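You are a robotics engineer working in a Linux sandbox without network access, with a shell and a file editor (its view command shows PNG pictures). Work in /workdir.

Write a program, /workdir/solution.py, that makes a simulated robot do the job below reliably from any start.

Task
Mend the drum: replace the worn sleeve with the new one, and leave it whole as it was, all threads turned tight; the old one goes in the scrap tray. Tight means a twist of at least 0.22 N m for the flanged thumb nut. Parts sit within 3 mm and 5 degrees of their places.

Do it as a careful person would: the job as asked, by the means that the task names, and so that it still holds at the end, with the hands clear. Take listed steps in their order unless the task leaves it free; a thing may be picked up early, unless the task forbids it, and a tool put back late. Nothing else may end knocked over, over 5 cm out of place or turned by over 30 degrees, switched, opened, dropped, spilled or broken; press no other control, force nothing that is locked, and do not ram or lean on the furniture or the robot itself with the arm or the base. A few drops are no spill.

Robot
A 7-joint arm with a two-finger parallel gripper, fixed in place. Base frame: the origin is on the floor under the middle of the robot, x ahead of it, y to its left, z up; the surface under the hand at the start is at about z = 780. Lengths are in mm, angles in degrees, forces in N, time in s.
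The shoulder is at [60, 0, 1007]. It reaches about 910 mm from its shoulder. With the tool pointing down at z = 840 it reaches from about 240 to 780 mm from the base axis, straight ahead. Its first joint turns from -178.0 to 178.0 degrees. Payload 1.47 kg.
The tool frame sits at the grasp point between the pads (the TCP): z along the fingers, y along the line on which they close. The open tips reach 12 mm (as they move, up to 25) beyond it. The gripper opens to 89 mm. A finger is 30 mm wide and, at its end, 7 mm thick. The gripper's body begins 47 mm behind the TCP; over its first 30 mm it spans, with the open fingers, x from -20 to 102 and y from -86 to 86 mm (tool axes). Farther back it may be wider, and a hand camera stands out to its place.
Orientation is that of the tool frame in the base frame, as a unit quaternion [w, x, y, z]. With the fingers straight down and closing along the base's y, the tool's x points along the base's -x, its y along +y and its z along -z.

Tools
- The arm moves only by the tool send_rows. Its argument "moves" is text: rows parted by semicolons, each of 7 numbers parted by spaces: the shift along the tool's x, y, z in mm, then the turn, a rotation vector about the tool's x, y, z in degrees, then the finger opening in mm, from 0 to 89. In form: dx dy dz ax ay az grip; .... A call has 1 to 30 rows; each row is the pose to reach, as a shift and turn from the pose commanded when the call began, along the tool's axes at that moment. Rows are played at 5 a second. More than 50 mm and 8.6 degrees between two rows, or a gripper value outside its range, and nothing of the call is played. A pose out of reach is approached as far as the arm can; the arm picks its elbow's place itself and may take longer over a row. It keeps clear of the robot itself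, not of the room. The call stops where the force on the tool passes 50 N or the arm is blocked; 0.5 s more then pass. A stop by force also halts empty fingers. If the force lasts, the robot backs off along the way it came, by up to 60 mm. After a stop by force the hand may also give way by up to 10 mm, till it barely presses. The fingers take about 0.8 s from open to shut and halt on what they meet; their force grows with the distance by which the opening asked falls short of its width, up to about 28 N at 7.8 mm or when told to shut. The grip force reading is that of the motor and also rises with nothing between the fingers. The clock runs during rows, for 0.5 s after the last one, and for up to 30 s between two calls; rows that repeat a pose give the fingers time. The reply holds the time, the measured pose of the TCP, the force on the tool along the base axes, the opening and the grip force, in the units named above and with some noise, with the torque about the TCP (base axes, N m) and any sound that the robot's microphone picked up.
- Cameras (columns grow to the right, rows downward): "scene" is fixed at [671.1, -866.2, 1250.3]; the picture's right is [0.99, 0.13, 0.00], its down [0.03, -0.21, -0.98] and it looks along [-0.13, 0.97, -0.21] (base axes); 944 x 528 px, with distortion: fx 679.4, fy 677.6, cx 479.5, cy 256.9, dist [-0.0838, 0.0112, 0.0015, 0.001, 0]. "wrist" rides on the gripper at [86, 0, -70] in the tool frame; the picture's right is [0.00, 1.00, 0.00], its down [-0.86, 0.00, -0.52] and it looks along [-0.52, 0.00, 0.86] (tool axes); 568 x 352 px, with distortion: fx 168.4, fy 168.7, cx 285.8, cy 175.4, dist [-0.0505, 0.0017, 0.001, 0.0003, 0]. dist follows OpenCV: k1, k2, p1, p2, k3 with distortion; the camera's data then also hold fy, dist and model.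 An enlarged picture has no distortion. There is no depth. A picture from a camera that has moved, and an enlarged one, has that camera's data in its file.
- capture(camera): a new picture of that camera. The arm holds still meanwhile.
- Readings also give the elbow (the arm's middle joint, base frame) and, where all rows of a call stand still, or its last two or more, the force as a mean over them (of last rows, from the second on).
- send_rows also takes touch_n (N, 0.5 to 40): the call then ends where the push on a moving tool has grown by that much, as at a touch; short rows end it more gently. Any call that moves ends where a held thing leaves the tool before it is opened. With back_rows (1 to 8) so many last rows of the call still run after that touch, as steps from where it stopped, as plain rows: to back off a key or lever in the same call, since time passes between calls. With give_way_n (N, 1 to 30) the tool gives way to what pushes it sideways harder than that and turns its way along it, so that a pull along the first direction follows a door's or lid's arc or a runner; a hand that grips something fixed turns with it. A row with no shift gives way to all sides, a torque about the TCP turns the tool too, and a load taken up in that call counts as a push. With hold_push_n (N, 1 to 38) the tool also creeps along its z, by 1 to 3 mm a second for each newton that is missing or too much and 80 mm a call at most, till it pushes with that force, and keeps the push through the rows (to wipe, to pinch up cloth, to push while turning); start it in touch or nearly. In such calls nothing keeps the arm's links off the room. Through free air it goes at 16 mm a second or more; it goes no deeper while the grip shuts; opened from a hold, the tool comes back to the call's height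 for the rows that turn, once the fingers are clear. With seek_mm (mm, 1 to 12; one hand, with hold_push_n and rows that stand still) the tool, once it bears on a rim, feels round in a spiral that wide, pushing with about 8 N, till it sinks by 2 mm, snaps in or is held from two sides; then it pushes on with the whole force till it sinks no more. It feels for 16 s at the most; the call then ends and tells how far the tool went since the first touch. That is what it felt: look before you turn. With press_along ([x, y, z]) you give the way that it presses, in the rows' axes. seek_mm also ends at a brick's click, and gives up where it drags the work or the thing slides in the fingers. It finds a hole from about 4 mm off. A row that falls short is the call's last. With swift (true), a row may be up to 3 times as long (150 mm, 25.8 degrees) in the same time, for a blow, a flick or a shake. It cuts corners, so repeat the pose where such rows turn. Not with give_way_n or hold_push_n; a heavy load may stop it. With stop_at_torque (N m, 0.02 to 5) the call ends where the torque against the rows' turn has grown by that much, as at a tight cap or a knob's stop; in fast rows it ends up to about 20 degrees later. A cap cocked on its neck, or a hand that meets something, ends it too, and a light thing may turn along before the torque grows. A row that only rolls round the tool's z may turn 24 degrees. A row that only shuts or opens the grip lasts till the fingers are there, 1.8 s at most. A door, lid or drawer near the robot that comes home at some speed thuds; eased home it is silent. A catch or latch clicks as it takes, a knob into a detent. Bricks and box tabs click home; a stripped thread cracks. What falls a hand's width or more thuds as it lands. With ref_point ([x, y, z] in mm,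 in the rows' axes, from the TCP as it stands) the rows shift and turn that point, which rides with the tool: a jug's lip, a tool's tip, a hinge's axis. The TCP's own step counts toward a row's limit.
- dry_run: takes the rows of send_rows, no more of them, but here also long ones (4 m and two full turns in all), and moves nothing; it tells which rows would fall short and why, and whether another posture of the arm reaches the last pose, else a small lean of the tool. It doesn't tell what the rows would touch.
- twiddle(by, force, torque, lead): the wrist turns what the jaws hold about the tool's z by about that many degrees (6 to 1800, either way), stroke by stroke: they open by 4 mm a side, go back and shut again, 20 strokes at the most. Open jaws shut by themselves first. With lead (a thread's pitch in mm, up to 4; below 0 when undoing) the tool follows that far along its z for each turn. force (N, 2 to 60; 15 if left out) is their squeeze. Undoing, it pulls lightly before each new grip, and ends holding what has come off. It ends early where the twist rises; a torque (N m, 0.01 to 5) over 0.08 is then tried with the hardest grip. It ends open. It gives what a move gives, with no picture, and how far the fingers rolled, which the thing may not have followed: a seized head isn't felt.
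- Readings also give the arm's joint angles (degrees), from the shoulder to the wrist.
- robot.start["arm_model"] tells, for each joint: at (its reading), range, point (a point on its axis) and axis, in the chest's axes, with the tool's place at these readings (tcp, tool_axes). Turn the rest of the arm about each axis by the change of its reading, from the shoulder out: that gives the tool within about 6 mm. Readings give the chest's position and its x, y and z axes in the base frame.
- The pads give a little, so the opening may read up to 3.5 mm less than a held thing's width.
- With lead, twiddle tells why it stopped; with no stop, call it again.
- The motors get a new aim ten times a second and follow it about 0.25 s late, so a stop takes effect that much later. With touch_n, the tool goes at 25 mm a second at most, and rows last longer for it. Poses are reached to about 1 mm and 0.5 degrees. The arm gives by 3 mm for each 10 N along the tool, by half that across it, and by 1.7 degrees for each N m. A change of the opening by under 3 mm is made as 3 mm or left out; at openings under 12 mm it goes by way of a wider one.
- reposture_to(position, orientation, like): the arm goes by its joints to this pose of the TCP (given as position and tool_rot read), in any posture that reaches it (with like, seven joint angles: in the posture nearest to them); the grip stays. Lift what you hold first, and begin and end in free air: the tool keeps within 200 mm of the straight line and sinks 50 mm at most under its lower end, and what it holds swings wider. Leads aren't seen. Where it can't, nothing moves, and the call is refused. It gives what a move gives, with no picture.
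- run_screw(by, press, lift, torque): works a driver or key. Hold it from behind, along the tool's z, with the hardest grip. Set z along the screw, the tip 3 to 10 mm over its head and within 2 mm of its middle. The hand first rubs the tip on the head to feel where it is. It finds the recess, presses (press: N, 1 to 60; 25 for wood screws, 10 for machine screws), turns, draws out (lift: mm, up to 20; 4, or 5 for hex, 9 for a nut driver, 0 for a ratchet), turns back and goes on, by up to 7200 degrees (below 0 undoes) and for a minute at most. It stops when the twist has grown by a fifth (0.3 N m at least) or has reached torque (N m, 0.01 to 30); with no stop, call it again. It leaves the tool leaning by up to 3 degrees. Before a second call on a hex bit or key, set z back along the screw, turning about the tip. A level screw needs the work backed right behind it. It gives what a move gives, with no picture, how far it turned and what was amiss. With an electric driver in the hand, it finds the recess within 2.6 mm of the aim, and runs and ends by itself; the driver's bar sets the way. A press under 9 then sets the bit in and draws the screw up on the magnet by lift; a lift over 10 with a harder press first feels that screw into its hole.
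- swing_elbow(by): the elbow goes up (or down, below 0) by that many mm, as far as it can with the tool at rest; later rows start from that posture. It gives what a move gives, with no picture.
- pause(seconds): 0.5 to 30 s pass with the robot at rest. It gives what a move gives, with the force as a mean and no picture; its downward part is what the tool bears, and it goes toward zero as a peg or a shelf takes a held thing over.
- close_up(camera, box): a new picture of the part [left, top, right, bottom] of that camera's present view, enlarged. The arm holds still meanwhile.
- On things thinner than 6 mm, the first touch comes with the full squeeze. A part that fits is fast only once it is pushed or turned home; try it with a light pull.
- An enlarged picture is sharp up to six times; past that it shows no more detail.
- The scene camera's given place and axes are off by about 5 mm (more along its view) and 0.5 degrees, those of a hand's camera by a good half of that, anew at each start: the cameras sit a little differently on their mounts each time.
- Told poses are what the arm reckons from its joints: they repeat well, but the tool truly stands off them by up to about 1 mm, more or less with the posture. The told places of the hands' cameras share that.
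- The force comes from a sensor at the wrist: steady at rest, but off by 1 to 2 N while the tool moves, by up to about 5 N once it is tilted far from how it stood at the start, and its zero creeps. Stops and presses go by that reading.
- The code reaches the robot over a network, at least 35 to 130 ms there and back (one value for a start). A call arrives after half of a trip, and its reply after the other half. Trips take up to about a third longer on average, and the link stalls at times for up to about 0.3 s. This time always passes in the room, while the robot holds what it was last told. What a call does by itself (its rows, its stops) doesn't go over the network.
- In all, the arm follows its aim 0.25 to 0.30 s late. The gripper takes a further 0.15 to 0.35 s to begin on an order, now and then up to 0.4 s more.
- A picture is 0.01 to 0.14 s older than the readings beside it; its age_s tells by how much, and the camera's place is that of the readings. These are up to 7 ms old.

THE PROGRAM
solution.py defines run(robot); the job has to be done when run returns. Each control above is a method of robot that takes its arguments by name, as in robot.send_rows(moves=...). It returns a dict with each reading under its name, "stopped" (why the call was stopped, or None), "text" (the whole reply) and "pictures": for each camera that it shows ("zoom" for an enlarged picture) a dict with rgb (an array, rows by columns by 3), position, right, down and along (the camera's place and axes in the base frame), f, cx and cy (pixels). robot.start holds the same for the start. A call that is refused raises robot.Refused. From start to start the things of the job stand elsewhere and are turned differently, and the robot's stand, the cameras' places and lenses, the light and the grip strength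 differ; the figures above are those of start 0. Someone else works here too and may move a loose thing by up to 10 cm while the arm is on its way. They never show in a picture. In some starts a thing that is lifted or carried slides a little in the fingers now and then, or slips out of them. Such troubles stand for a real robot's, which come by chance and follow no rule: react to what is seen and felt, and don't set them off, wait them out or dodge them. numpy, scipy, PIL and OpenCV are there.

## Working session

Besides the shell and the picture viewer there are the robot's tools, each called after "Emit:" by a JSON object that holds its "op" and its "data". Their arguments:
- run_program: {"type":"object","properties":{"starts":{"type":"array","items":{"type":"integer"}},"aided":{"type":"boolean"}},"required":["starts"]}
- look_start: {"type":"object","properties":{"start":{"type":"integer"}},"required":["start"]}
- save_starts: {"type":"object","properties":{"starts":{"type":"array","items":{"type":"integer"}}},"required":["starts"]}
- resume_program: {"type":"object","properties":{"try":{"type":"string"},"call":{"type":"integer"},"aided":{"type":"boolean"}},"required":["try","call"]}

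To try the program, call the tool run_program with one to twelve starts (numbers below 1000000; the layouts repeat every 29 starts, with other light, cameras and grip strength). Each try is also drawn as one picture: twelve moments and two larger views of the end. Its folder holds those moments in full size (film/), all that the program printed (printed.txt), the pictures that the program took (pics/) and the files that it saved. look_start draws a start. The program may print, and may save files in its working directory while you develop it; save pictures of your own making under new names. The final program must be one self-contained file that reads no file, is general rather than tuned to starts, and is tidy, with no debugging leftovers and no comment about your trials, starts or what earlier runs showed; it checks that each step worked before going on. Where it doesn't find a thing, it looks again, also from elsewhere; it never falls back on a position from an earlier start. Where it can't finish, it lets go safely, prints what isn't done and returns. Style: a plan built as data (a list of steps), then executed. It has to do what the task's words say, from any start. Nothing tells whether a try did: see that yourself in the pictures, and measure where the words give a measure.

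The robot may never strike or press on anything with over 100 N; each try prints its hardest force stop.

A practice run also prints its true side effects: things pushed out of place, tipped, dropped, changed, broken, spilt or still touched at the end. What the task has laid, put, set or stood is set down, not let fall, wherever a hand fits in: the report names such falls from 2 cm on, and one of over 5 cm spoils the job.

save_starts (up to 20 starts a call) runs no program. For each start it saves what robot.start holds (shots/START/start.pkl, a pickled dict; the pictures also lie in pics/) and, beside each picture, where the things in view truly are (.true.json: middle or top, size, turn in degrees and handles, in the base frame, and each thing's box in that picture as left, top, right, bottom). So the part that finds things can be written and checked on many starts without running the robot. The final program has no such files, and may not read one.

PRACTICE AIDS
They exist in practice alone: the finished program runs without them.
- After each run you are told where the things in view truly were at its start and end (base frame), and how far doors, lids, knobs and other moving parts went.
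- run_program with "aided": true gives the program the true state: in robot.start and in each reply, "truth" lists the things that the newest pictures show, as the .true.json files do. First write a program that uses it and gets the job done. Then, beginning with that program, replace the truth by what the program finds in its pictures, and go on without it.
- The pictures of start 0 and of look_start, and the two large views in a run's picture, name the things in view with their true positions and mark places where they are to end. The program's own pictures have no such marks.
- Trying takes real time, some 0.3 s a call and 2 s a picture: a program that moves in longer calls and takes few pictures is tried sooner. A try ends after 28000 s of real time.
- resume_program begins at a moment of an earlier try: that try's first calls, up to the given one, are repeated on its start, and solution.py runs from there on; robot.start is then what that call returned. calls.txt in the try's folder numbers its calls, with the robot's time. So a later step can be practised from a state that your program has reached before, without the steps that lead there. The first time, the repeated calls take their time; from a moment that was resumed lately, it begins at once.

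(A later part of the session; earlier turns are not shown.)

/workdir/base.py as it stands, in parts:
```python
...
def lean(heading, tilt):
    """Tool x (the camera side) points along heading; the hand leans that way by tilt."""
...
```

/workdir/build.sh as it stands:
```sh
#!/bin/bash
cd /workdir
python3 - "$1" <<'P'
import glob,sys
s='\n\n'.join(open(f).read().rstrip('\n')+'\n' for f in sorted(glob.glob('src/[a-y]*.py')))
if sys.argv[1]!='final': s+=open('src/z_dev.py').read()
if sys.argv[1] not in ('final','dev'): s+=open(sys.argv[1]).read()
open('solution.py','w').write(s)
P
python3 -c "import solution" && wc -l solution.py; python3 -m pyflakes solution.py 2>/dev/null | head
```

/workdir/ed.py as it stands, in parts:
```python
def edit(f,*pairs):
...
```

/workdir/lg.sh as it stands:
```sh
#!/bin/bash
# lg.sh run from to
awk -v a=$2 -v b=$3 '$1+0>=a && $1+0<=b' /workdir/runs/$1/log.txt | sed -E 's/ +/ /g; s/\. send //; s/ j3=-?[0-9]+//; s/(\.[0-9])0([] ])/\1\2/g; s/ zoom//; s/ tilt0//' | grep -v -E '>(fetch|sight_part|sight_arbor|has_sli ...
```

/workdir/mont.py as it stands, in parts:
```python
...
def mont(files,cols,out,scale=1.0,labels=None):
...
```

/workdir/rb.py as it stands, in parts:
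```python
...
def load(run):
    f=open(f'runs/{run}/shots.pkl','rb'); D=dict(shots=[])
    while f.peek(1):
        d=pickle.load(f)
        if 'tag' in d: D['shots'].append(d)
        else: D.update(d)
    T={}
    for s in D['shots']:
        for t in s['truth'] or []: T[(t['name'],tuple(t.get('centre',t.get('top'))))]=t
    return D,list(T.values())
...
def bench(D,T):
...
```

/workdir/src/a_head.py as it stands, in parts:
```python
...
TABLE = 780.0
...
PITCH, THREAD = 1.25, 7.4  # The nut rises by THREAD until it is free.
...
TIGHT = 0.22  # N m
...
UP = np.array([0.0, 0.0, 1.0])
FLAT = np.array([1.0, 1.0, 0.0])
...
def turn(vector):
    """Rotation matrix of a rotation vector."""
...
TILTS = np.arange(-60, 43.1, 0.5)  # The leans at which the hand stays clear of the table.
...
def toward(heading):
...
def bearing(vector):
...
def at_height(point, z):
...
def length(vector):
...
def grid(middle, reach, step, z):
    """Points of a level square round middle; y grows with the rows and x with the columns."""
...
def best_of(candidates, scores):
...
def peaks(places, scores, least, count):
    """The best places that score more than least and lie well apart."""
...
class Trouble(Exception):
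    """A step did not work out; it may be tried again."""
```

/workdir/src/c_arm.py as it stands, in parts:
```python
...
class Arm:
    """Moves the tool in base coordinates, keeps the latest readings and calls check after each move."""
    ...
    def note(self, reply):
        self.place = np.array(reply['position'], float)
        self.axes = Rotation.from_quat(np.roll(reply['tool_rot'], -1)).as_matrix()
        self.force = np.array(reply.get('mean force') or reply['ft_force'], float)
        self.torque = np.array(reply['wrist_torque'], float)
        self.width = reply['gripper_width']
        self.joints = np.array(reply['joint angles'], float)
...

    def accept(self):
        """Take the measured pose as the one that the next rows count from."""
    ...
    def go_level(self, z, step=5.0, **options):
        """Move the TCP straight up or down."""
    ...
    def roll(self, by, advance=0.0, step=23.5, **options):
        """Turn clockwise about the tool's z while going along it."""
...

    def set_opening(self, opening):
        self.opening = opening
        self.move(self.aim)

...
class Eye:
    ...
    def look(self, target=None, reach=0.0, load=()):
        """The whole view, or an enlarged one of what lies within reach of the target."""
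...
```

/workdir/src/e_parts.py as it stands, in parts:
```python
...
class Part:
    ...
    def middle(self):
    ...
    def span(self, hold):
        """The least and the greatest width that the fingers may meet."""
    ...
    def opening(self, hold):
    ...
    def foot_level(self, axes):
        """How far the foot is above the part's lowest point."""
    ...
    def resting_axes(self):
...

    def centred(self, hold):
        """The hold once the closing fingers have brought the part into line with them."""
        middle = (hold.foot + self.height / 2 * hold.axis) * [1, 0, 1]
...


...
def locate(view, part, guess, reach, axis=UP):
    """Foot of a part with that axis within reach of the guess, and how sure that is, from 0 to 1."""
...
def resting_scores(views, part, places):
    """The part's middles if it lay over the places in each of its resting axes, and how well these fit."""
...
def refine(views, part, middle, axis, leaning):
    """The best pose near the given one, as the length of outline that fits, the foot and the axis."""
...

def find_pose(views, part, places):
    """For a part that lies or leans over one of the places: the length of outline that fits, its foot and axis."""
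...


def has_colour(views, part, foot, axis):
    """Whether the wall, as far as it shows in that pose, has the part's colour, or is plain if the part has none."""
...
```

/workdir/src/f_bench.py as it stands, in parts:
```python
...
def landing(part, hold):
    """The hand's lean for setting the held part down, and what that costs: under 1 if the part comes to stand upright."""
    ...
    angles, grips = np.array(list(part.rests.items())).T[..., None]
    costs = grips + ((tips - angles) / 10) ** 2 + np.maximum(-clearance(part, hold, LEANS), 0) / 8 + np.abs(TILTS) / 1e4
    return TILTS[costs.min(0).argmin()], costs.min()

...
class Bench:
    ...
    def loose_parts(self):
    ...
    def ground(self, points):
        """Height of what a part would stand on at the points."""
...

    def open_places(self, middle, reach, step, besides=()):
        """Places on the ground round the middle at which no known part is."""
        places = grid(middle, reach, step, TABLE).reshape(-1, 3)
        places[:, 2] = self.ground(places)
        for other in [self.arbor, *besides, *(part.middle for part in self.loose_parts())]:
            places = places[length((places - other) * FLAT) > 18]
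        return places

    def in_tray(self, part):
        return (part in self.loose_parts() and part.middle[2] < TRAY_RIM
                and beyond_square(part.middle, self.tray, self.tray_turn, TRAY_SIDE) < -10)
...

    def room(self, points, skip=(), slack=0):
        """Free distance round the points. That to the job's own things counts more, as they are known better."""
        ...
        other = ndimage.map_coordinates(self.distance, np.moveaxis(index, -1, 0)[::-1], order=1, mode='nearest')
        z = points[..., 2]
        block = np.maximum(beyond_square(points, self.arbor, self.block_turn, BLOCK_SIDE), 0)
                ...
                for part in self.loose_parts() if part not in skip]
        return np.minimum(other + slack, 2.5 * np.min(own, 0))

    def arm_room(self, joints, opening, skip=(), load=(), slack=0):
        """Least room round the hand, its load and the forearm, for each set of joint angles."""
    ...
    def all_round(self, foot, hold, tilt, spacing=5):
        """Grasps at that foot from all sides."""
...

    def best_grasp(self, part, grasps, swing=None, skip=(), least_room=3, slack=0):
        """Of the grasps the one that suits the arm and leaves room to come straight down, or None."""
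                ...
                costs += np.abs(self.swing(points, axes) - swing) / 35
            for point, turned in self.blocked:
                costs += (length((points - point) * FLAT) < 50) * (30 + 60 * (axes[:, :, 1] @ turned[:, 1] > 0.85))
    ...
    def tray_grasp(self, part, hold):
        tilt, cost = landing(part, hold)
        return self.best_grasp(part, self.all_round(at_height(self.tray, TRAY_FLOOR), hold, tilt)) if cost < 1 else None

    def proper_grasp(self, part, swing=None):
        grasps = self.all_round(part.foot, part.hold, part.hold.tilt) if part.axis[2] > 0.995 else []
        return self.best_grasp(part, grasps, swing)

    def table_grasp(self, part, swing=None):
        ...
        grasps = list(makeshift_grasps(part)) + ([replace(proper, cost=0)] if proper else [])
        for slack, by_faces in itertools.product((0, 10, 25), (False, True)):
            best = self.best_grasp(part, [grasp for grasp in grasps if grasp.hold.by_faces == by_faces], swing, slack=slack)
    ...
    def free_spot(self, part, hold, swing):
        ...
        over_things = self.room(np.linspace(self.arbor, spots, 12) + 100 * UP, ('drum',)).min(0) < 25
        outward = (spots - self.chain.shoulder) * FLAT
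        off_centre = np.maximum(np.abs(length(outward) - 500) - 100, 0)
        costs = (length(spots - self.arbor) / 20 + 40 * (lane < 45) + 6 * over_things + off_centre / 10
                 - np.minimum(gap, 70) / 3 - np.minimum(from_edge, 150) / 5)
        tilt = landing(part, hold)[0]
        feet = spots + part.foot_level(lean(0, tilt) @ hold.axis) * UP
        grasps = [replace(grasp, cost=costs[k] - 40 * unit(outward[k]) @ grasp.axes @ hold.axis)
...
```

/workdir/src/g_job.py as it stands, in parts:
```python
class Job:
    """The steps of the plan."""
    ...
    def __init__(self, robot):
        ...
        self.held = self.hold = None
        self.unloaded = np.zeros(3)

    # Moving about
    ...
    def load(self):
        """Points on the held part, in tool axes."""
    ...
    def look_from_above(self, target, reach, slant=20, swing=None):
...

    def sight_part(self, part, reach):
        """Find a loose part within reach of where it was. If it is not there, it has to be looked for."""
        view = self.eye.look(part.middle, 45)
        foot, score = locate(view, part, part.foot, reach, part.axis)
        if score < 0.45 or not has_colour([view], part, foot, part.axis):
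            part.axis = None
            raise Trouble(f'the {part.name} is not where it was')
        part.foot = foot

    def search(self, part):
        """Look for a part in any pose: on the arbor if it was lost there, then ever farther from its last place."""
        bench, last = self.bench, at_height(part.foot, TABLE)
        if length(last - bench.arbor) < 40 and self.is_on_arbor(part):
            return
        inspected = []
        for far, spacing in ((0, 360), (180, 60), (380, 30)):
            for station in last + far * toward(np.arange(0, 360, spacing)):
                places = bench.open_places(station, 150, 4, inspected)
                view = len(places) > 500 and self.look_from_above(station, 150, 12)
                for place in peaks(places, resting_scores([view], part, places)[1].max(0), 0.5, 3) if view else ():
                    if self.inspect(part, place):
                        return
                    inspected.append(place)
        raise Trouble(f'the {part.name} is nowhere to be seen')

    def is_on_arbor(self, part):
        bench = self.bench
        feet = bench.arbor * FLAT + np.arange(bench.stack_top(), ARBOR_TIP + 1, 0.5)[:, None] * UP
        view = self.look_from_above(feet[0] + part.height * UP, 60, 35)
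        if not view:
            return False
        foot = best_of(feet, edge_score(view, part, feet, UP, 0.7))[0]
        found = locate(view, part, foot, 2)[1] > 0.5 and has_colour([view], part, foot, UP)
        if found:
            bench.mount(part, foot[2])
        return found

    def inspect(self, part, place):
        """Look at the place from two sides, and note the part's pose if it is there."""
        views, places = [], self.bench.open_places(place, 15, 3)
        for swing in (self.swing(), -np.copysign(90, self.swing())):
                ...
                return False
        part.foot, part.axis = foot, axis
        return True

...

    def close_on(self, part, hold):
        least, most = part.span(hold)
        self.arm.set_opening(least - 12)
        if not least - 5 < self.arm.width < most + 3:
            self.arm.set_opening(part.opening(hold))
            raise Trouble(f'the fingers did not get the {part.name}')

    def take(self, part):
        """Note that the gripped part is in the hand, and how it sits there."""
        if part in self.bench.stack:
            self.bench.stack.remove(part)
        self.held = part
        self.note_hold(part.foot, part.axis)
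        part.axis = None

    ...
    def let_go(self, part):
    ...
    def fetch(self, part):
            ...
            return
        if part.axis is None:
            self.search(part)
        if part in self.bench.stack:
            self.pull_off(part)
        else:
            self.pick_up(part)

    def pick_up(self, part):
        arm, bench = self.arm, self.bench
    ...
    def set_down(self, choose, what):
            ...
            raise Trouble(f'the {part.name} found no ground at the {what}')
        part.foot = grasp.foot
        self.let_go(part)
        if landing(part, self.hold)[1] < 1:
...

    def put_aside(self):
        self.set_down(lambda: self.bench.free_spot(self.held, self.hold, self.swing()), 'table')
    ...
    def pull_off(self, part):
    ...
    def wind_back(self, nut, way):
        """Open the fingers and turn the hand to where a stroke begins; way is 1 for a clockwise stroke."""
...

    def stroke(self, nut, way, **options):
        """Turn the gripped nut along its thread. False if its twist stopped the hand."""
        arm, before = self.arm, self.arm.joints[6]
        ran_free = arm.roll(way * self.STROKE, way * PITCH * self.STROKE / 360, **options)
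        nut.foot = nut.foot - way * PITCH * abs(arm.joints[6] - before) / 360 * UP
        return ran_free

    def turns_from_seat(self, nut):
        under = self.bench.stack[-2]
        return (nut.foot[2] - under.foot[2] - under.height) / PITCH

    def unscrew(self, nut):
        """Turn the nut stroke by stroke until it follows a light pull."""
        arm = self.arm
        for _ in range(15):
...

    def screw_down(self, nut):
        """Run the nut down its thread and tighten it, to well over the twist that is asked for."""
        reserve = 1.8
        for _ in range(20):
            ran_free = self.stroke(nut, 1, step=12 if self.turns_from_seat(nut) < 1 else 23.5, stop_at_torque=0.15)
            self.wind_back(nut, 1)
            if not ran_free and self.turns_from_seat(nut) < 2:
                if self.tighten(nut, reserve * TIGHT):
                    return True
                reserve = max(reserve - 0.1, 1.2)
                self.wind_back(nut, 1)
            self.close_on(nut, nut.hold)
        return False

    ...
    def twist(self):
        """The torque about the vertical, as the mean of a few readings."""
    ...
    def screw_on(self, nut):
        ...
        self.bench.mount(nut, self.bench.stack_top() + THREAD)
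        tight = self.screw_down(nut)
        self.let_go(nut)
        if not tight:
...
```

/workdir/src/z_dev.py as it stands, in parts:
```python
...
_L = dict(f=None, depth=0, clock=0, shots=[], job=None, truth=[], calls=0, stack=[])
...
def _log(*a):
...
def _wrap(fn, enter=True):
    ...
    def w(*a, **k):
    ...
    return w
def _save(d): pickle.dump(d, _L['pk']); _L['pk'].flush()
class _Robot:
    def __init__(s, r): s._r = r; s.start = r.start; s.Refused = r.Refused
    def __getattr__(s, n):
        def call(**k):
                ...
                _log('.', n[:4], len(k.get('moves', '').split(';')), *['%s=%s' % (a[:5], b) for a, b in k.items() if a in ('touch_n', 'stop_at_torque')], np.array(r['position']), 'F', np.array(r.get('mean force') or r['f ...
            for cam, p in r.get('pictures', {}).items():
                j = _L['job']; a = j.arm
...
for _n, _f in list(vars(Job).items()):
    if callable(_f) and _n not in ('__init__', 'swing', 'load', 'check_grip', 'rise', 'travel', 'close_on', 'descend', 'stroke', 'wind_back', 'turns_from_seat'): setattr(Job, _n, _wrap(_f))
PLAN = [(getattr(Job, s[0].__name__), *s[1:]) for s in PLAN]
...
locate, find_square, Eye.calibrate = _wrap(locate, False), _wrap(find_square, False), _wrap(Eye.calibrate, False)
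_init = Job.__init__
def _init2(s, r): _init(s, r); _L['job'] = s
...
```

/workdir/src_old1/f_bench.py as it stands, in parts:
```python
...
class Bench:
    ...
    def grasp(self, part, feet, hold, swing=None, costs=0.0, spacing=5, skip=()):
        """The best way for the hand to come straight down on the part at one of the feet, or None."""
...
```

```bash
cd /workdir && for r in 015_start2 016_start2 017_start2 018_start0 019_start0 020_start2; do echo "== $r"; grep -n "PLAN\[:\|stack_top = " runs/$r/solution.py; done; for r in 015_start0 015_start2 015_start11 016_start0 016_start2 016_start4 016_start11 017_start4 018_start4 018_start11 019_start4 019_start11; do echo "== $r"; cut -c1-700 runs/$r/printed.txt | grep -v "^0 96" | head -9; done
```

```text
== 015_start2
== 016_start2
== 017_start2
1336:    for step, *a in PLAN[:4]:
1340:    job.bench.stack_top = lambda: 930.0
== 018_start0
== 019_start0
1336:    for step, *a in PLAN[:2]:
1340:    job.bench.stack_top = lambda: 930.0
== 020_start2
1336:    for step, *a in PLAN[:4]:
1340:    job.bench.stack_top = lambda: 930.0
== 015_start0
[-8.  7. -8.  6. -4. -4.  6. -4.] [-0.11 -0.01 -0.14]
961.6 2.17 [3. 1. 1. 2. 2.]
961.6 4.12 [2. 1. 2. 0. 2.]
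961.6 5.45 [1. 4. 2. 2. 2.]
961.6 6.75 [2. 2. 1. 3. 1.]
961.6 8.09 [1. 2. 2. 0. 2.]
961.5 9.37 [3. 2. 2. 2. 3.]
3:3±6 6:13±3 9:9±2 12:1±2 F-2.2 z960.3(b0 n3 930.0) 15:2±2 18:1±3 21:0±3 24:2±1 F-3.0 z960.2(b0 n14 930.0) w33.5
44:1±3 64:5±1 84:7±2 104:10±12 F-3.1 z960.4(b0 n80 930.0) 123:39±8 w32.0
== 015_start2
[-7.  3. 13. 15. 13. 10.  9.  9.] [-0.17 -0.09 -0.09]
-2:-5±10 -4:-2±1 -6:-15±2 -8:-11±2 F-4.8 z960.7(b0 n-6 930.0) -10:-12±3 -12:-13±1 -14:-10±2 -16:-10±2 F-4.8 z960.7(b0 n-14 930.0) w31.2
-14:2±0 -12:1±0 -10:-1±1 -8:0±1 F-4.7 z960.7(b0 n-6 930.0) -6:0±1 -4:-1±1 -2:0±1 0:1±1 F-4.9 z960.6(b0 n1 930.0) 2:1±2 4:2±0 6:2±2 8:2±1 F-5.0 z960.5(b0 n9 930.0) 10:1±1 12:2±1 14:2±1 16:1±1 F-4.8 z960.5(b0 n17 930.0) 18:1±2 20:2±1 22:2±1 24:3±1 F-4.8 z960.5(b0 n25 930.0) w31.2
22:-1±2 20:-2±1 18:-1±2 16:-1±1 F-4.7 z960.5(b0 n17 930.0) 14:-1±1 12:-2±0 11:-1±1 8:-1±1 F-4.7 z960.6(b0 n9 930.0) w31.2
10:1±1 12:1±1 14:3±2 16:3±1 F-5.0 z960.6(b0 n17 930.0) 18:1±2 20:1±1 22:3±1 24:3±2 F-4.8 z960.5(b0 n25 930.0) 26:3±2 28:3±1 30:1±2 32:1±0 F-5.0 z960.5(b0 n33 930.0) 34:2±4 36:4±3 38:3±2 40:1±3 F-4.8 z960.5(b0 n41 930.0) 42:2±0 44:0±2 46:0±1 48:3±1 F-4.8 z960.5(b0 n49 930.0) w31.2
== 015_start11
[ 7. 15. 18. 16.  8. 14. 14. 23.] [-0.21 -0.16 -0.01]
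1:15±5 3:14±5 5:18±5 7:24±3 F0.3 z960.7(b0 n9 930.0) 10:23±11 11:4±1 14:4±0 16:3±2 F-3.7 z960.8(b0 n18 930.0) 18:4±0 20:4±2 22:5±2 24:7±1 F-3.7 z960.8(b0 n27 930.0) 26:6±3 28:5±2 30:4±1 32:8±1 F-3.8 z960.7(b0 n36 930.0) 34:4±1 36:7±2 38:8±3 40:10±2 F-3.5 z960.7(b0 n44 930.0) 42:9±3 44:11±3 46:12±4 48:10±4 F-3.7 z960.8(b0 n52 930.0) w31.1
46:-9±4 44:-19±6 43:-47±14 41:-39±13 F-1.0 z960.7(b0 n47 930.0) 38:-14±4 36:-11±0 34:-11±0 32:-11±2 F-3.6 z960.6(b0 n40 930.0) 30:-10±0 28:-10±1 26:-8±0 24:-5±1 F-3.7 z960.6(b-1 n32 930.0) w31.8
== 016_start0
(b0 n0 y0)
{'by': 720, 'torque': 0.3, 'lead': 1} 30.9 the twist at the wrist rose to the torque asked for 960.4 
fingers rolled: 11.0
strokes: 2
stopped: the twist at the wrist rose to the torque asked for (b0 n9 y0)
{'by': 360, 'torque': 0.3, 'lead': 1} 43.6 the twist at the wrist rose to the torque asked for 960.3 
fingers rolled: 1.0
strokes: 2
stopped: the twist at the wrist rose to the torque asked for (b0 n10 y0)
== 016_start2
(b0 n0 y0)
by 10 16±12 10±7 -5±7 -13±6 F0.4 z961.7(b0 n7 y0) 25±2 26±3 8±7 5±0 F-2.9 z960.4(b0 n26 y0) 6±0 5±1 8±2 11±1 F-3.0 z960.2(b0 n66 y1) 16±5 20±6 0±4 -15±5 F-4.0 z960.2(b0 n84 y1) 24±8 45±8 31±7 9±4 F-6.0 z959.9(b0 n108 y1) 12±1 17±4 11±6 28±4 F-3.2 z960.0(b0 n143 y1) 7±9 -11±7 47±5 37±5 F-5.5 z960.0(b0 n144 y1) w33.1 (b0 n144 y1)
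by -3 7±5 11±10 19±7 -19±3 F-3.4 z960.4(b0 n144 y1) -47±4 -48±6 -42±1 -35±4 F-3.8 z960.1(b0 n143 y1) -28±7 -20±4 -16±1 -12±6 F-6.8 z959.7(b0 n136 y1) w33.4 (b0 n136 y1)
== 016_start4
(b0 n0 y0)
by 10 22±8 36±16 36±4 1±1 F-2.9 z960.1(b0 n19 y1) -2±2 19±7 5±4 -21±5 F-3.0 z960.1(b0 n37 y0) 47±3 30±7 8±12 -7±8 F-3.7 z960.0(b0 n37 y1) 48±16 36±12 25±3 7±1 F-3.1 z960.2(b0 n37 y1) -8±2 47±6 27±6 15±6 F-3.4 z960.1(b0 n37 y1) -2±4 45±7 39±5 22±1 F-2.6 z960.1(b0 n37 y1) 2±5 -32±4 50±2 36±1 F-2.2 z960.2(b0 n37 y1) w33.5 (b0 n37 y1)
by -3 -4±8 5±6 7±8 16±12 F-2.7 z959.8(b0 n37 y1) 10±4 -38±9 -48±9 -52±4 F-3.3 z959.8(b0 n37 y1) -37±8 -37±4 -28±9 -21±11 F-3.2 z959.9(b0 n36 y1) w33.5 (b0 n36 y1)
== 016_start11
(b0 n0 y0)
{'by': 720, 'torque': 0.3, 'lead': 1} 39.7 the twist at the wrist rose to the torque asked for 960.6 
fingers rolled: 0.0
strokes: 2
stopped: the twist at the wrist rose to the torque asked for (b0 n6 y0)
{'by': 360, 'torque': 0.3, 'lead': 1} 54.8 the twist at the wrist rose to the torque asked for 960.6 
fingers rolled: 21.0
strokes: 2
stopped: the twist at the wrist rose to the torque asked for (b0 n8 y0)
== 017_start4
(b0 n9 937.0)
by 5 -1±0 2±0 0±0 0±1 F0.2 z962.6(b0 n-24 930.0) 1±0 -4±0 4±0 8±0 F0.2 z962.5(b0 n-12 930.0) 12±0 20±0 24±1 28±0 F0.2 z962.5(b0 n8 930.0) 62±0 w32.0 (b0 n10 930.0)
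by 10 39±1 22±2 5±0 -8±0 F-0.0 z962.4(b0 n10 930.0) 48±4 29±2 14±0 -1±0 F0.5 z962.4(b0 n10 930.0) 61±0 w32.0 (b0 n10 930.0)
by -4 -28±1 -26±0 -14±4 -19±0 F0.1 z962.7(b0 n-2 930.0) -15±1 -10±1 -6±1 -3±0 F0.1 z962.7(b0 n-18 930.0) -1±0 -1±1 0±1 -1±0 F0.2 z962.8(b0 n-34 930.0) w31.2 (b0 n-34 930.0)
== 018_start4
by 20 0±1 0±2 1±1 3±0 F12.1 z960.2(b0 n80 y0) w31.2 (b0 n80 y0)
by 6 1±2 1±1 1±1 1±1 F11.0 z960.0(b0 n103 y0) 0±2 3±1 1±1 3±1 F10.6 z959.7(b0 n127 y0) 0±2 0±1 0±2 0±2 F11.1 z959.5(b0 n151 y0) 2±2 2±1 53±2 w31.7 (b0 n167 y0)
by -5 -1±1 -2±3 -1±2 -1±0 F8.9 z959.0(b0 n149 y0) 0±2 -1±1 -1±1 -2±2 F8.7 z959.0(b0 n129 y0) 0±2 -2±3 -3±1 -2±1 F9.0 z959.2(b0 n109 y0) w31.2 (b0 n109 y0)
by 5 1±0 1±2 2±2 0±2 F8.8 z959.2(b0 n128 y0) 0±1 -1±2 0±1 1±0 F9.2 z959.1(b0 n148 y1) 1±2 2±1 1±1 57±1 F8.8 z959.0(b0 n167 y1) w31.7 (b0 n167 y1)
by -5 -34±5 -25±17 -9±1 -5±1 F-5.6 z959.1(b0 n156 y0) -6±0 -5±1 -4±0 -4±1 F-5.5 z959.3(b0 n135 y0) -6±1 -2±0 -5±1 -5±0 F-5.6 z959.7(b0 n114 y0) w32.5 (b0 n114 y0)
== 018_start11
by 20 3±1 3±0 2±1 3±1 F7.9 z960.2(b0 n81 y0) w33.7 (b0 n81 y0)
by 6 3±0 2±0 3±0 3±0 F8.4 z959.9(b0 n105 y0) 3±1 2±0 2±1 4±0 F7.9 z959.7(b0 n129 y0) 3±2 2±0 2±1 4±2 F7.5 z959.5(b0 n154 y0) 3±1 5±3 32±1 30±1 F7.2 z958.8(b0 n166 y0) 19±1 9±0 -1±1 52±3 F7.0 z959.3(b0 n166 y0) w31.8 (b0 n166 y0)
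by -5 -2±2 -1±1 -2±3 -2±1 F6.9 z959.3(b0 n148 y0) -2±1 -3±1 -2±2 -2±1 F6.6 z959.4(b0 n128 y0) -4±1 -3±1 -3±0 -2±1 F6.4 z959.3(b0 n108 y0) w31.4 (b0 n108 y0)
by 5 2±0 2±0 3±1 5±2 F6.6 z959.3(b0 n128 y0) 4±0 3±0 1±2 3±5 F6.8 z959.2(b0 n148 y0) 4±2 3±1 1±0 53±2 F6.8 z959.2(b0 n166 y0) w31.4 (b0 n166 y0)
by -5 -26±5 -41±8 -30±12 -22±13 F-3.6 z960.4(b0 n165 y0) -21±11 -13±10 -3±8 -8±2 F-3.0 z960.4(b0 n165 y0) 11±2 -32±4 -45±10 -43±7 F-3.4 z960.5(b0 n164 y-1) w32.9 (b0 n164 y-1)
== 019_start4
(b0 n23 937.0)
by 5 2±1 0±1 -1±1 6±6 F0.3 z960.0(b0 n41 930.0) 6±1 3±5 6±7 15±3 F-0.0 z960.0(b0 n60 930.0) 6±10 13±6 32±22 46±10 F-0.1 z959.9(b0 n77 930.0) 39±8 30±10 33±7 28±6 F0.3 z959.8(b0 n83 930.0) w33.5 (b0 n83 930.0)
by 10 10±7 14±11 17±4 5±0 F-0.9 z959.8(b0 n108 930.0) -9±4 14±3 16±10 44±13 F-0.7 z960.0(b0 n134 929.0) 25±10 37±11 41±4 26±4 F-0.1 z959.9(b0 n153 929.0) 3±5 -16±9 40±8 28±5 F-0.4 z959.6(b1 n153 929.0) w33.5 (b1 n153 929.0)
by -4 -3±1 -5±1 -4±0 -3±1 F5.3 z959.3(b1 n138 929.0) -2±1 -5±0 -3±0 -5±0 F5.2 z959.4(b1 n124 929.0) -2±1 -2±1 -3±0 -1±1 F3.9 z959.3(b1 n109 930.0) w33.3 (b1 n109 930.0)
by 8 4±1 5±0 5±0 5±0 F3.3 z959.1(b1 n141 929.0) 7±0 6±1 4±0 3±0 F4.3 z958.7(b1 n174 929.0) 4±0 5±1 16±0 27±4 F3.6 z958.1(b1 n-163 929.0) 19±2 7±0 2±1 50±1 F5.2 z958.5(b1 n-163 929.0) w32.5 (b1 n-162 929.0)
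== 019_start11
(b0 n-1 937.0)
by 5 2±1 1±2 1±2 1±1 F8.6 z960.1(b0 n-20 930.0) 1±1 -1±1 2±1 4±0 F8.9 z960.0(b0 n-5 930.0) 3±0 3±1 3±1 2±1 F9.2 z960.0(b0 n15 930.0) 2±2 2±0 4±0 1±1 F8.8 z959.9(b0 n35 930.0) w31.4 (b0 n35 930.0)
by 10 2±1 4±1 4±1 3±1 F9.5 z959.9(b0 n75 930.0) 3±0 3±0 2±1 2±1 F10.0 z959.6(b0 n115 929.0) 1±2 3±0 2±2 0±3 F9.5 z959.6(b0 n155 929.0) 2±1 2±1 3±0 3±2 F9.2 z959.2(b0 n-165 929.0) w31.1 (b0 n-165 929.0)
by -4 -49±9 -46±4 -41±6 -33±5 F0.0 z960.0(b0 n-165 930.0) -24±5 -15±9 -5±3 -5±7 F-1.1 z960.5(b0 n-166 930.0) 4±8 13±8 17±11 -59±6 F-2.6 z960.7(b0 n-166 929.0) w31.4 (b0 n-166 929.0)
by 8 54±6 37±7 27±7 13±5 F-2.8 z960.2(b0 n-166 929.0) 3±3 8±9 44±8 32±8 F-2.5 z960.5(b0 n-166 929.0) 20±11 5±5 -2±6 58±5 F-3.3 z960.5(b0 n-165 929.0) 45±4 36±5 16±7 2±4 F-1.7 z960.5(b0 n-165 930.0) w33.3 (b0 n-165 930.0)
```

```bash
cd /workdir && grep -A9 "^PLAN = \[$" runs/020_start2/solution.py; tail -42 runs/018_start0/solution.py; grep -n "send 1[0-9] \|roll" runs/022_start3/log.txt | head -3; ./lg.sh 022_start3 60 150 | head -50
```

```text
PLAN = [
    (Job.find_drum,), (Job.survey,),
    (Job.lay_aside, 'nut'), (Job.lay_aside, 'yellow sleeve'), (Job.lay_aside, 'upper ring'),
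    (Job.lay_aside, 'blue sleeve'), (Job.lay_aside, 'lower ring'), (Job.scrap, 'worn sleeve'),
    (Job.fit, 'new sleeve'), (Job.fit, 'lower ring'), (Job.fit, 'blue sleeve'),
    (Job.fit, 'upper ring'), (Job.fit, 'yellow sleeve'), (Job.fit, 'nut'),
]


def run(robot):
    _L.update(f=open('log.txt', 'w'), shots=[], troubles=[], clock=0, calls=0)
    try: _run(_Robot(robot))
    except Exception: print(traceback.format_exc()[-500:]); _log(traceback.format_exc())
    j = _L['job']; _log('mount', j.eye.mount, 'cpu', time.process_time())
    if _L['troubles']: print(len(_L['troubles']), _L['troubles'][:4])
    pickle.dump(dict(start=robot.start, shots=_L['shots'], relief=j.bench.relief and j.bench.relief.__dict__, mount=j.eye.mount), open('shots.pkl', 'wb'))

def run(robot):
    job = Job(robot); arm = job.arm; nut = job.bench.parts['nut']
    c = np.array([t['centre'] for t in robot.start['truth'] if t['name'] == 'arbor block'][0]); h = bearing(c - job.shoulder)
    arm.repose(at_height(c, 1060), lean(h + 140)); arm.opening = nut.opening
    arm.settle(at_height(c, 1000), lean(h + 140)); arm.go_level(961); arm.settle(at_height(c, 961), lean(h + 140))
    un = arm.force; job.close_on(nut); arm.ease(un)
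    note = arm.note
    def note2(r):
        note(r)
        for k in r:
            if 'sound' in k or 'heard' in k: print('SOUND', r[k])
    arm.note = note2
    def T(n=4):
        o = [arm.torque[2]]
        for _ in range(n - 1): arm.move(arm.aim); o.append(arm.torque[2])
        return np.array(o)
    def yaws():
        t = {t['name'][:5]: t for t in robot.capture(camera='wrist')['truth']}
        return '(b%d n%d y%d)' % (wrap(y0 - t['arbor']['yaw']), wrap(t['arbor']['yaw'] - t['flang']['yaw']), wrap(t['arbor']['yaw'] - t['yello']['yaw']))
    y0 = [t['yaw'] for t in robot.start['truth'] if t['name'] == 'arbor block'][0]
    def sweep(by, n, lim):
        o = []
        for k in range(n):
            arm.roll(by, by / 360, step=5); t = T(); o.append('%d±%d' % (100 * t.mean(), 100 * t.std()))
            if k % 4 == 3: o.append('F%.1f z%.1f' % (arm.force[2], arm.place[2]) + yaws())
            if abs(t.mean()) > lim: break
        print('by', by, *o, 'w%.1f' % arm.width, yaws())
    def tw(**k):
        r = robot.twiddle(**k); arm.note(r); arm.accept()
        print(k, r['clock'], r['stopped'], r['position'][2], r['text'].split(']]')[-1][:300], yaws())
    arm.set_opening(0)
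    arm.go_level(arm.aim[2] - {596: 4, 700: 8, 448: 14, 552: 8}.get(c[0], 8), 1)
    sweep(20, 4, 0.6); sweep(6, 20, 0.5); sweep(-5, 12, 9); sweep(5, 16, 0.5)
    arm.go_level(961); sweep(-5, 12, 9)
    arm.set_opening(60); arm.go_level(1040)
15:   9.6 #10  . send 12 [483.1 329.5 995.3] F [0.30 0.00 0.00] T-0.01 w88.8 j3=-19 
19:  13.9 #14  . send 12 [459.1 311.1 994.8] F [0.30 0.30 0.20] T0.00 w88.8 j3=-25 
48:  21.2 #19   . send 11 [463.8 92.9 1129.7] F [0.10 -0.20 0.20] T0.00 w88.8 j3=-39 
 60.0 #50 3 [526.6 358.0 1006.3] F [0.2 -0.17 0.3] T-0.01 w56.8 
 62.6 #51 10 touch=6 [526.1 358.4 961.3] F [0.4 -0.1 0.6] T-0.01 w56.8 
 63.7 #52 3 [526.2 358.2 961.6] F [0.32 -0.19 0.62] T-0.01 w56.8 
 64.9 #53 3 [527.6 359.0 960.4] F [0.01 -0.2 0.33] T0.0 w56.8 
 66.3 #54 1 [527.8 359.0 960.5] F [0.21 -0.21 0.36] T-0.04 w33.2 
 67.5 #55 3 [527.8 359.0 960.5] F [0.88 -0.21 0.39] T0.01 w33.2 
 67.5 #55 >unscrew nut
 70.5 #56 12 [528.3 358.7 961.2] F [2.8 -1.2 0.4] T-0.03 w31.2 
 71.7 #57 1 [527.0 359.5 962.6] F [1.1 -0.8 -1.0] T0.0 w44.8 
 74.6 #58 12 [527.7 359.1 961.6] F [0.4 -0.1 0.5] T0.0 w44.8 
 76.0 #59 1 [527.8 359.3 961.8] F [0.7 -0.34 0.28] T0.01 w31.2 
 79.0 #60 12 [528.2 358.4 962.8] F [0.1 -2.9 0.4] T-0.04 w31.2 
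 80.4 #61 1 [527.0 359.4 962.9] F [0.64 -0.94 0.2] T-0.01 w44.8 
 83.4 #62 12 [527.6 358.5 962.8] F [0.5 -0.3 0.2] T0.0 w44.8 
 84.7 #63 1 [527.6 358.6 962.8] F [0.21 -0.26 0.32] T0.01 w31.2 
 87.7 #64 12 [527.5 358.6 963.3] F [0.0 -0.6 0.4] T0.01 w31.2 
 88.9 #65 1 [527.6 358.6 963.4] F [0.17 -0.44 0.23] T-0.01 w44.8 
 92.0 #66 12 [527.4 358.9 963.8] F [-0.1 -0.2 0.0] T0.0 w44.8 
 93.4 #67 1 [527.6 358.8 963.4] F [0.54 -0.06 0.2] T0.03 w31.2 
 96.5 #68 12 [527.7 358.6 964.3] F [0.3 -3.0 0.1] T-0.04 w31.2 
 97.7 #69 1 [527.5 359.0 964.3] F [0.2 -1.2 0.2] T-0.01 w44.8 
 100.8 #70 12 [528.0 359.3 965.4] F [0.2 0.4 0.1] T0.0 w44.8 
 102.2 #71 1 [527.8 359.3 965.0] F [0.05 -0.45 0.13] T-0.02 w31.2 
 105.2 #72 12 [528.1 358.7 965.8] F [3.2 -1.6 0.4] T-0.04 w31.2 
 106.3 #73 1 [527.7 359.5 965.3] F [1.0 -0.9 0.1] T-0.01 w44.8 
 109.4 #74 12 [528.1 359.1 965.4] F [0.6 0.0 1.0] T-0.01 w44.8 
 110.8 #75 1 [527.9 359.1 965.7] F [0.34 -0.17 0.73] T-0.01 w31.2 
 113.8 #76 12 [528.0 358.5 966.9] F [0.4 -2.9 0.4] T-0.04 w31.2 
 115.0 #77 1 [527.4 359.1 966.3] F [0.2 -1.3 0.0] T-0.01 w44.8 
 118.0 #78 12 [527.7 358.6 966.3] F [0.5 -0.2 0.4] T0.0 w44.8 
 119.2 #79 1 [527.6 358.9 966.4] F [0.61 -0.06 0.14] T-0.02 w31.2 
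 122.2 #80 12 [527.8 358.8 967.3] F [0.9 -2.5 0.4] T-0.03 w31.2 
 123.4 #81 1 [527.2 359.6 967.2] F [0.3 -0.83 0.21] T-0.01 w44.8 
 126.4 #82 12 [527.0 359.7 966.8] F [0.1 -0.4 -0.2] T-0.01 w44.8 
 127.8 #83 1 [527.7 359.3 967.3] F [0.75 -0.45 0.27] T-0.02 w31.2 
 130.8 #84 12 [528.2 358.7 968.2] F [3.4 -1.6 0.2] T-0.05 w31.2 
 131.9 #85 1 [527.9 359.2 967.8] F [1.01 -0.83 -0.05] T-0.01 w44.8 
 134.9 #86 12 [527.7 358.8 968.5] F [-0.2 0.4 0.3] T0.0 w44.8 
 136.3 #87 1 [527.6 359.0 968.2] F [0.83 0.04 0.18] T-0.03 w31.6 
 139.3 #88 12 [527.7 358.7 968.7] F [0.5 -0.4 0.3] T-0.01 w31.6 
 141.1 #89 6 touch=5 [528.0 359.0 974.1] F [0.5 -0.6 -1.1] T-0.01 w31.6 
 142.2 #90 3 [527.9 358.9 973.6] F [0.5 -0.5 -1.1] T-0.01 w31.6 
 142.2 #90 H-0.1/21.0/-0.5
 144.2 #91 7 touch=7 [527.7 359.2 1005.0] F [0.2 -0.5 -1.1] T-0.01 w31.6 
 144.2 #91 >set_down . table
 144.2 #91 >hover G([357.5 363.7 780.0]H-0.1/21.0/-0.5 h171/t-0 room56 c-32) table
 146.7 #92 8 [358.5 363.3 1006.0] F [0.5 -0.6 -1.4] T0.0 w31.6 
 146.7 #93 PIC 24 flanged thumb nut [358.0, 364.0, 985.0] hand[0.5 0.5 21.0]
 146.7 #93 <locate_in_hand nut ([358.9 363.7 974.9] [-0.01 -0.0 1.0] 0.69)
 146.7 #93 <has_slid False
```

```bash
cd /workdir && rm -rf src_old1 && cp -r src src_old3 && cat > t_.py <<'E'
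from ed import edit
edit('src/c_arm.py',
("        self.torque = np.array(reply['wrist_torque'], float)\n",""),
("    def set_opening(self, opening):",'''    def twist(self, torque):
        """Turn what lies between the fingers clockwise with the hardest grip. True if it stood that torque."""
        self.note(self.robot.twiddle(by=120, torque=torque, lead=PITCH))
        self.accept()
        return 'rose to the torque' in str(self.stopped)

    def set_opening(self, opening):'''))
edit('src/e_parts.py',
("    def centred(self, hold):",'''    def settled(self, axis):
        """The axis with which the part comes to rest if it is set down with the given one."""
        axes = -lean(bearing(axis), np.array(list(self.rests)))[:, :, 2]
        return best_of(axes, axes @ axis)[0]

    def centred(self, hold):'''),
("def find_pose(views, part, places):",'''def sightings(view, part, places):
    """Where the part seems to lie over the places: the length of outline that fits, and its middle."""
    middles, scores = resting_scores([view], part, places)
    for peak in peaks(places, scores.max(0), 0.3, 10):
        near = length(places - peak) < 7
        starts = [(best_of(middles[k, near], scores[k, near])[0], part.resting_axes()[k])
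                  for k in np.argsort(-scores[:, near].max(1))[:2]]
        fit, foot, axis = max((refine([view], part, *start, False) for start in starts), key=lambda fit: fit[0])
        if fit > 45 and has_colour([view], part, foot, axis):
            yield fit, foot + part.height / 2 * axis


def find_pose(views, part, places):'''))
edit('src/f_bench.py',
("((tips - angles) / 10) ** 2","((tips - angles) / 22) ** 2"),
(("    def open_places(self","    def in_tray"),'''    def open_places(self, middle, reach, step, besides=()):
        """Places on the ground round the middle that are within reach and not taken by anything known."""
        places = grid(middle, reach, step, TABLE).reshape(-1, 3)
        places[:, 2] = self.ground(places)
        free = (np.abs(length((places - self.chain.shoulder) * FLAT) - 500) < 330) & (self.from_others(places) > -15)
        for other in [self.arbor, *besides, *(part.middle for part in self.loose_parts())]:
            free &= length((places - other) * FLAT) > 18
        return places[free]

'''),
(("    def room(self, points","        z = points[..., 2]"),'''    def from_others(self, points):
        """Distance to what is not a thing of the job."""
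        index = (points - self.relief.cells[0, 0]) / self.relief.CELL
        return ndimage.map_coordinates(self.distance, np.moveaxis(index, -1, 0)[::-1], order=1, mode='nearest')

    def room(self, points, skip=(), slack=0):
        """Free distance round the points. That to the job's own things counts more, as they are known better."""
'''),
("np.minimum(other + slack, 2.5","np.minimum(self.from_others(points) + slack, 2.5"),
("skip=(), least_room=3, slack=0):","skip=(), least_room=3, slack=0, lying=False):"),
("            for point, turned in self.blocked:",'''            if lying:  # The part will then be taken with the hand leaning toward its top.
                later, strain = self.strain(points, lean(bearing(axes @ some[0].hold.axis), TILTS[-1]))
                costs += np.minimum(strain + 200 * (self.arm_room(later, 65, [part]) < 15), 200)
            for point, turned in self.blocked:'''),
("(0, 10, 25)","(0, 10, 20)"),
("        outward = (spots - self.chain.shoulder) * FLAT\n        off_centre = np.maximum(np.abs(length(outward) - 500) - 100, 0)\n",
 "        off_centre = np.maximum(np.abs(length((spots - self.chain.shoulder) * FLAT) - 500) - 100, 0)\n"),
(("        tilt = landing(part, hold)[0]\n        feet = spots",None),'''        tilt, cost = landing(part, hold)
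        feet = spots + part.foot_level(lean(0, tilt) @ hold.axis) * UP
        grasps = [replace(grasp, cost=costs[k])
                  for k in np.flatnonzero((gap > 45) & (from_edge > 65)) for grasp in self.all_round(feet[k], hold, tilt, 20)]
        return self.best_grasp(part, grasps, swing, least_room=15, lying=cost >= 1)
'''))
edit('src/g_job.py',
("        self.unloaded = np.zeros(3)\n","        self.just_found = None\n        self.ruled_out = []  # Places where a lost part only seemed to be.\n        self.unloaded = np.zeros(3)\n"),
(("    def sight_part(self","    def is_on_arbor"),'''    def sight_part(self, part, reach):
        """Find a loose part within reach of where it was. If it is not there, it has to be looked for."""
        view = self.eye.look(part.middle, 45)
        foot, score = locate(view, part, part.foot, reach, part.axis)
        if score > 0.45 and has_colour([view], part, foot, part.axis):
            part.foot = foot
        elif part is not self.just_found:
            part.axis = None
            raise Trouble(f'the {part.name} is not where it was')

    def search(self, part):
        """Look for a part in any pose: on the arbor if it was lost there, then round its last place."""
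        last = at_height(part.foot, TABLE)
        if length(last - self.bench.arbor) < 40 and self.is_on_arbor(part):
            return
        for place in self.likely_places(part, last):
            if self.inspect(part, place):
                self.just_found = part
                return
            self.ruled_out.append(place)
        self.ruled_out.clear()
        raise Trouble(f'the {part.name} is nowhere to be seen')

    def likely_places(self, part, last):
        """Places where the part seems to be, from ever wider rounds of views; the doubtful ones after each round."""
        for far, spacing in ((0, 360), (180, 60), (380, 30)):
            doubtful = []
            for station in last + far * toward(np.arange(0, 360, spacing)):
                places = self.bench.open_places(station, 150, 4, self.ruled_out)
                view = len(places) > 500 and self.look_from_above(places.mean(0), 150, 12)
                seen = sorted(sightings(view, part, places), key=lambda entry: -entry[0]) if view else []
                yield from (place for fit, place in seen if fit > 65)
                doubtful += [entry for entry in seen if entry[0] <= 65]
            yield from (place for _, place in sorted(doubtful, key=lambda entry: -entry[0])[:3])

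'''),
(("        views, places = [], self.bench.open_places(place, 15, 3)","        part.foot, part.axis = foot, axis\n        return True"),
'''        views, places = [], self.bench.open_places(place, 12, 3)
        for swing, least in ((self.swing(), 55), (-np.copysign(90, self.swing()), 78)):
            view = len(places) and self.look_from_above(place, 50, 25, swing)
            if not view:
                return False
            views.append(view)
            fit, foot, axis = find_pose(views, part, places)
            if fit < least or not has_colour(views, part, foot, axis):
                return False
'''),
(("    def close_on(self","    def take("),'''    def close_on(self, part, hold):
        least, most = part.span(hold)
        self.arm.set_opening(least - 12)
        if not least - 5 < self.arm.width < most + 3:
            self.arm.set_opening(part.opening(hold))
            if part is self.just_found:
                self.ruled_out.append(part.middle)
            raise Trouble(f'the fingers did not get the {part.name}')

'''),
("        self.held = part\n        self.note_hold","        self.held = part\n        self.ruled_out.clear()\n        self.note_hold"),
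("            return\n        if part.axis is None:\n            self.search(part)\n        if part in self.bench.stack:\n            self.pull_off(part)\n        else:\n            self.pick_up(part)\n",
 "            return\n        if part.axis is None:\n            self.search(part)\n        try:\n            (self.pull_off if part in self.bench.stack else self.pick_up)(part)\n        finally:\n            self.just_found = None\n"),
(("        part.foot = grasp.foot\n        self.let_go(part)","    def put_aside"),'''        part.axis = part.settled(grasp.axes @ grasp.hold.axis)
        part.foot = at_height(grasp.foot, self.bench.ground(grasp.foot) + part.foot_level(part.axis))
        self.let_go(part)
        self.sight_part(part, 12)

'''),
(("    def stroke(self","    def turns_from_seat"),'''    def stroke(self, nut, way, **options):
        """Turn the gripped nut along its thread, bearing down on it near its seat. False if its twist stopped the hand."""
        arm, turns = self.arm, self.turns_from_seat(nut)
        level, before = arm.aim[2], arm.joints[6]
        if turns < 1:
            arm.go_level(level - 7, 2)
        ran_free = arm.roll(way * self.STROKE, way * PITCH * self.STROKE / 360, 12 if turns < 1 else 23.5, **options)
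        sunk = PITCH * min(way * abs(arm.joints[6] - before) / 360, turns + 0.5)
        nut.foot = nut.foot - sunk * UP
        if turns < 1:
            arm.go_level(level - sunk, 2)
        return ran_free

'''),
(("    def screw_down(self","    # Steps"),'''    def screw_down(self, nut):
        """Run the nut down its thread until it has stopped the hand twice. True if that was at its seat."""
        stops = 0
        for _ in range(14):
            if not self.stroke(nut, 1, stop_at_torque=TIGHT) and self.turns_from_seat(nut) < 1:
                stops += 1
            self.wind_back(nut, 1)
            if stops == 2:
                break
            self.close_on(nut, nut.hold)
        return stops > 0

'''),
("        tight = self.screw_down(nut)\n","        tight = self.screw_down(nut) and any(self.arm.twist(reserve * TIGHT) for reserve in (1.7, 1.5, 1.3, 1.15))\n"),
)
edit('src/z_dev.py',
("def _save(d): pickle.dump(d, _L['pk']); _L['pk'].flush()","""def _save(d):
    if 'pic' in d: d['pic'] = dict(d['pic'], rgb=cv2.imencode('.jpg', d['pic']['rgb'], [1, 96, cv2.IMWRITE_JPEG_SAMPLING_FACTOR, cv2.IMWRITE_JPEG_SAMPLING_FACTOR_444])[1])
    pickle.dump(d, _L['pk']); _L['pk'].flush()"""),
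("'turns_from_seat'):","'turns_from_seat', 'likely_places'):"),
("_init = Job.__init__","""_sightings = sightings
def sightings(*a):
    r = list(_sightings(*a)); _log('sightings', *r); return r
Arm.twist = _wrap(Arm.twist)
_init = Job.__init__"""),
("            for cam, p in r.get('pictures'","            if n == 'twiddle': _log(r['text'].split(']]')[-1][:300].replace('\\n', '; '))\n            for cam, p in r.get('pictures'"))
edit('rb.py',("        if 'tag' in d: D","        if 'pic' in d and d['pic']['rgb'].ndim<3: d['pic']['rgb']=cv2.imdecode(d['pic']['rgb'],1)\n        if 'tag' in d: D"))
E
python3 t_.py && ./build.sh dev && python3 d5.py && cat > t_.py <<'E'
from d1 import *
for r in ('021_start26','021_start16','021_start13'):
    D,T=load(r); B=bench(D,T)
    t=[t for t in T if t['name']=='leaflet'][0]; print(t)
    ims=np.clip(128+3*B.distance[0],0,255).astype(np.uint8); ims=cv2.cvtColor(ims,cv2.COLOR_GRAY2BGR); ims[B.distance[0]<-15]=(0,0,255)
    for t in T:
        if t['name'] in('leaflet','wooden holder'):
            P=np.array([[1,1,0],[1,-1,0],[-1,-1,0],[-1,1,0]])*np.array(t['size'])/2@turn(t['yaw']*UP).T+t['centre']
            cv2.polylines(ims,[np.round((P-B.relief.cells[0,0])[:,:2]/5).astype(np.int32)],True,(0,255,0))
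    cv2.imwrite('v/%s.png'%r,ims)
mont(['v/%s.png'%r for r in ('021_start26','021_start16','021_start13')],3,'v/w.png',2.4)
E
python3 t_.py
```

```text
1646 solution.py
nut 0 G([450.0 30.0 801.9]H-63.0/23.4/-7.0 h0/t43 room59 c71) 0.02 h79/t-60 5.2 [ 3. 38.  0. 92.  2. 93.  2.]
nut 60 G([450.0 30.0 801.9]H-63.0/23.4/-7.0 h60/t43 room30 c80) 0.02 h79/t-60 5.2 [ 22.  28.   0. 110. -25.  79. -25.]
nut 120 G([450.0 30.0 801.9]H-63.0/23.4/-7.0 h120/t43 room70 c92) 0.02 h79/t-60 5.2 [ 28.   4.   0. 147. -65.  49. -39.]
nut 200 G([450.0 30.0 801.9]H136.0/11.1/6.6 h20/t30 room93 c186) 1.00 h-33/t30 5.1 [  8.  20.   0. 118.  -6.  72.  -9.]
nut 290 G([450.0 30.0 801.9]H-76.0/16.8/-8.2 h-70/t30 room18 c159) 0.53 h79/t-60 4.5 [-11.  13.   0. 130.  30.  58.  38.]
nut 0 G([450.0 30.0 799.7]H-137.0/-8.2/-0.0 h0/t43 room65 c196) 1.00 h-53/t-31 4.0 [ 3. 34.  0. 99.  2. 90.  2.]
upper ring 0 G([450.0 30.0 800.0]H-60.0/24.0/-3.0 h0/t30 room66 c79) 0.01 h79/t-60 4.6 [  3.  26.   0. 108.   2.  76.   2.]
upper ring 60 G([450.0 30.0 800.0]H-60.0/24.0/-3.0 h60/t30 room61 c80) 0.01 h79/t-60 4.6 [ 18.  19.   0. 121. -22.  65. -29.]
upper ring 120 G([450.0 30.0 800.0]H120.0/-12.0/3.0 h-60/t30 room24 c94) 0.01 h79/t-60 4.6 [ -9.  15.   0. 126.  26.  61.  33.]
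upper ring 200 G([450.0 30.0 800.0]H120.0/-12.0/3.0 h20/t30 room99 c79) 0.01 h79/t-60 4.6 [  8.  24.   0. 112.  -6.  74.  -9.]
upper ring 290 G([450.0 30.0 800.0]H120.0/-12.0/3.0 h110/t30 room73 c92) 0.01 h79/t-60 4.6 [ 19.   3.   0. 145. -48.  43. -52.]
blue sleeve 0 G([450.0 30.0 804.7]H-47.0/28.0/-0.0 h0/t43 room59 c43) 0.00 h76/t-47 8.6 [ 3. 39.  0. 91.  2. 93.  2.]
blue sleeve 60 G([450.0 30.0 804.7]H-47.0/28.0/-0.0 h60/t43 room30 c52) 0.00 h76/t-47 8.6 [ 22.  28.   0. 109. -25.  80. -25.]
blue sleeve 120 G([450.0 30.0 804.7]H120.0/4.0/3.0 h-60/t30 room39 c61) 0.01 h79/t-60 9.1 [ -8.  13.   0. 128.  27.  61.  34.]
blue sleeve 200 G([450.0 30.0 804.7]H133.0/4.0/0.0 h20/t43 room99 c43) 0.00 h76/t-47 8.6 [  9.  32.   0. 102.  -7.  88.  -8.]
blue sleeve 290 G([450.0 30.0 804.7]H133.0/4.0/0.0 h110/t43 room64 c54) 0.00 h76/t-47 8.6 [ 24.   8.   0. 142. -59.  52. -39.]
{'name': 'leaflet', 'centre': [864.0, 373.0, 913.0], 'size': [420.0, 193.0, 265.0], 'yaw': -91.0, 'tilt': 0, 'foot_top_z': [780.0, 1045.0]}
{'name': 'leaflet', 'centre': [415.0, -797.0, 913.0], 'size': [420.0, 193.0, 265.0], 'yaw': -137.0, 'tilt': 0, 'foot_top_z': [780.0, 1045.0]}
{'name': 'leaflet', 'centre': [604.0, -545.0, 913.0], 'size': [420.0, 193.0, 265.0], 'yaw': -136.0, 'tilt': 0, 'foot_top_z': [780.0, 1045.0]}
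```

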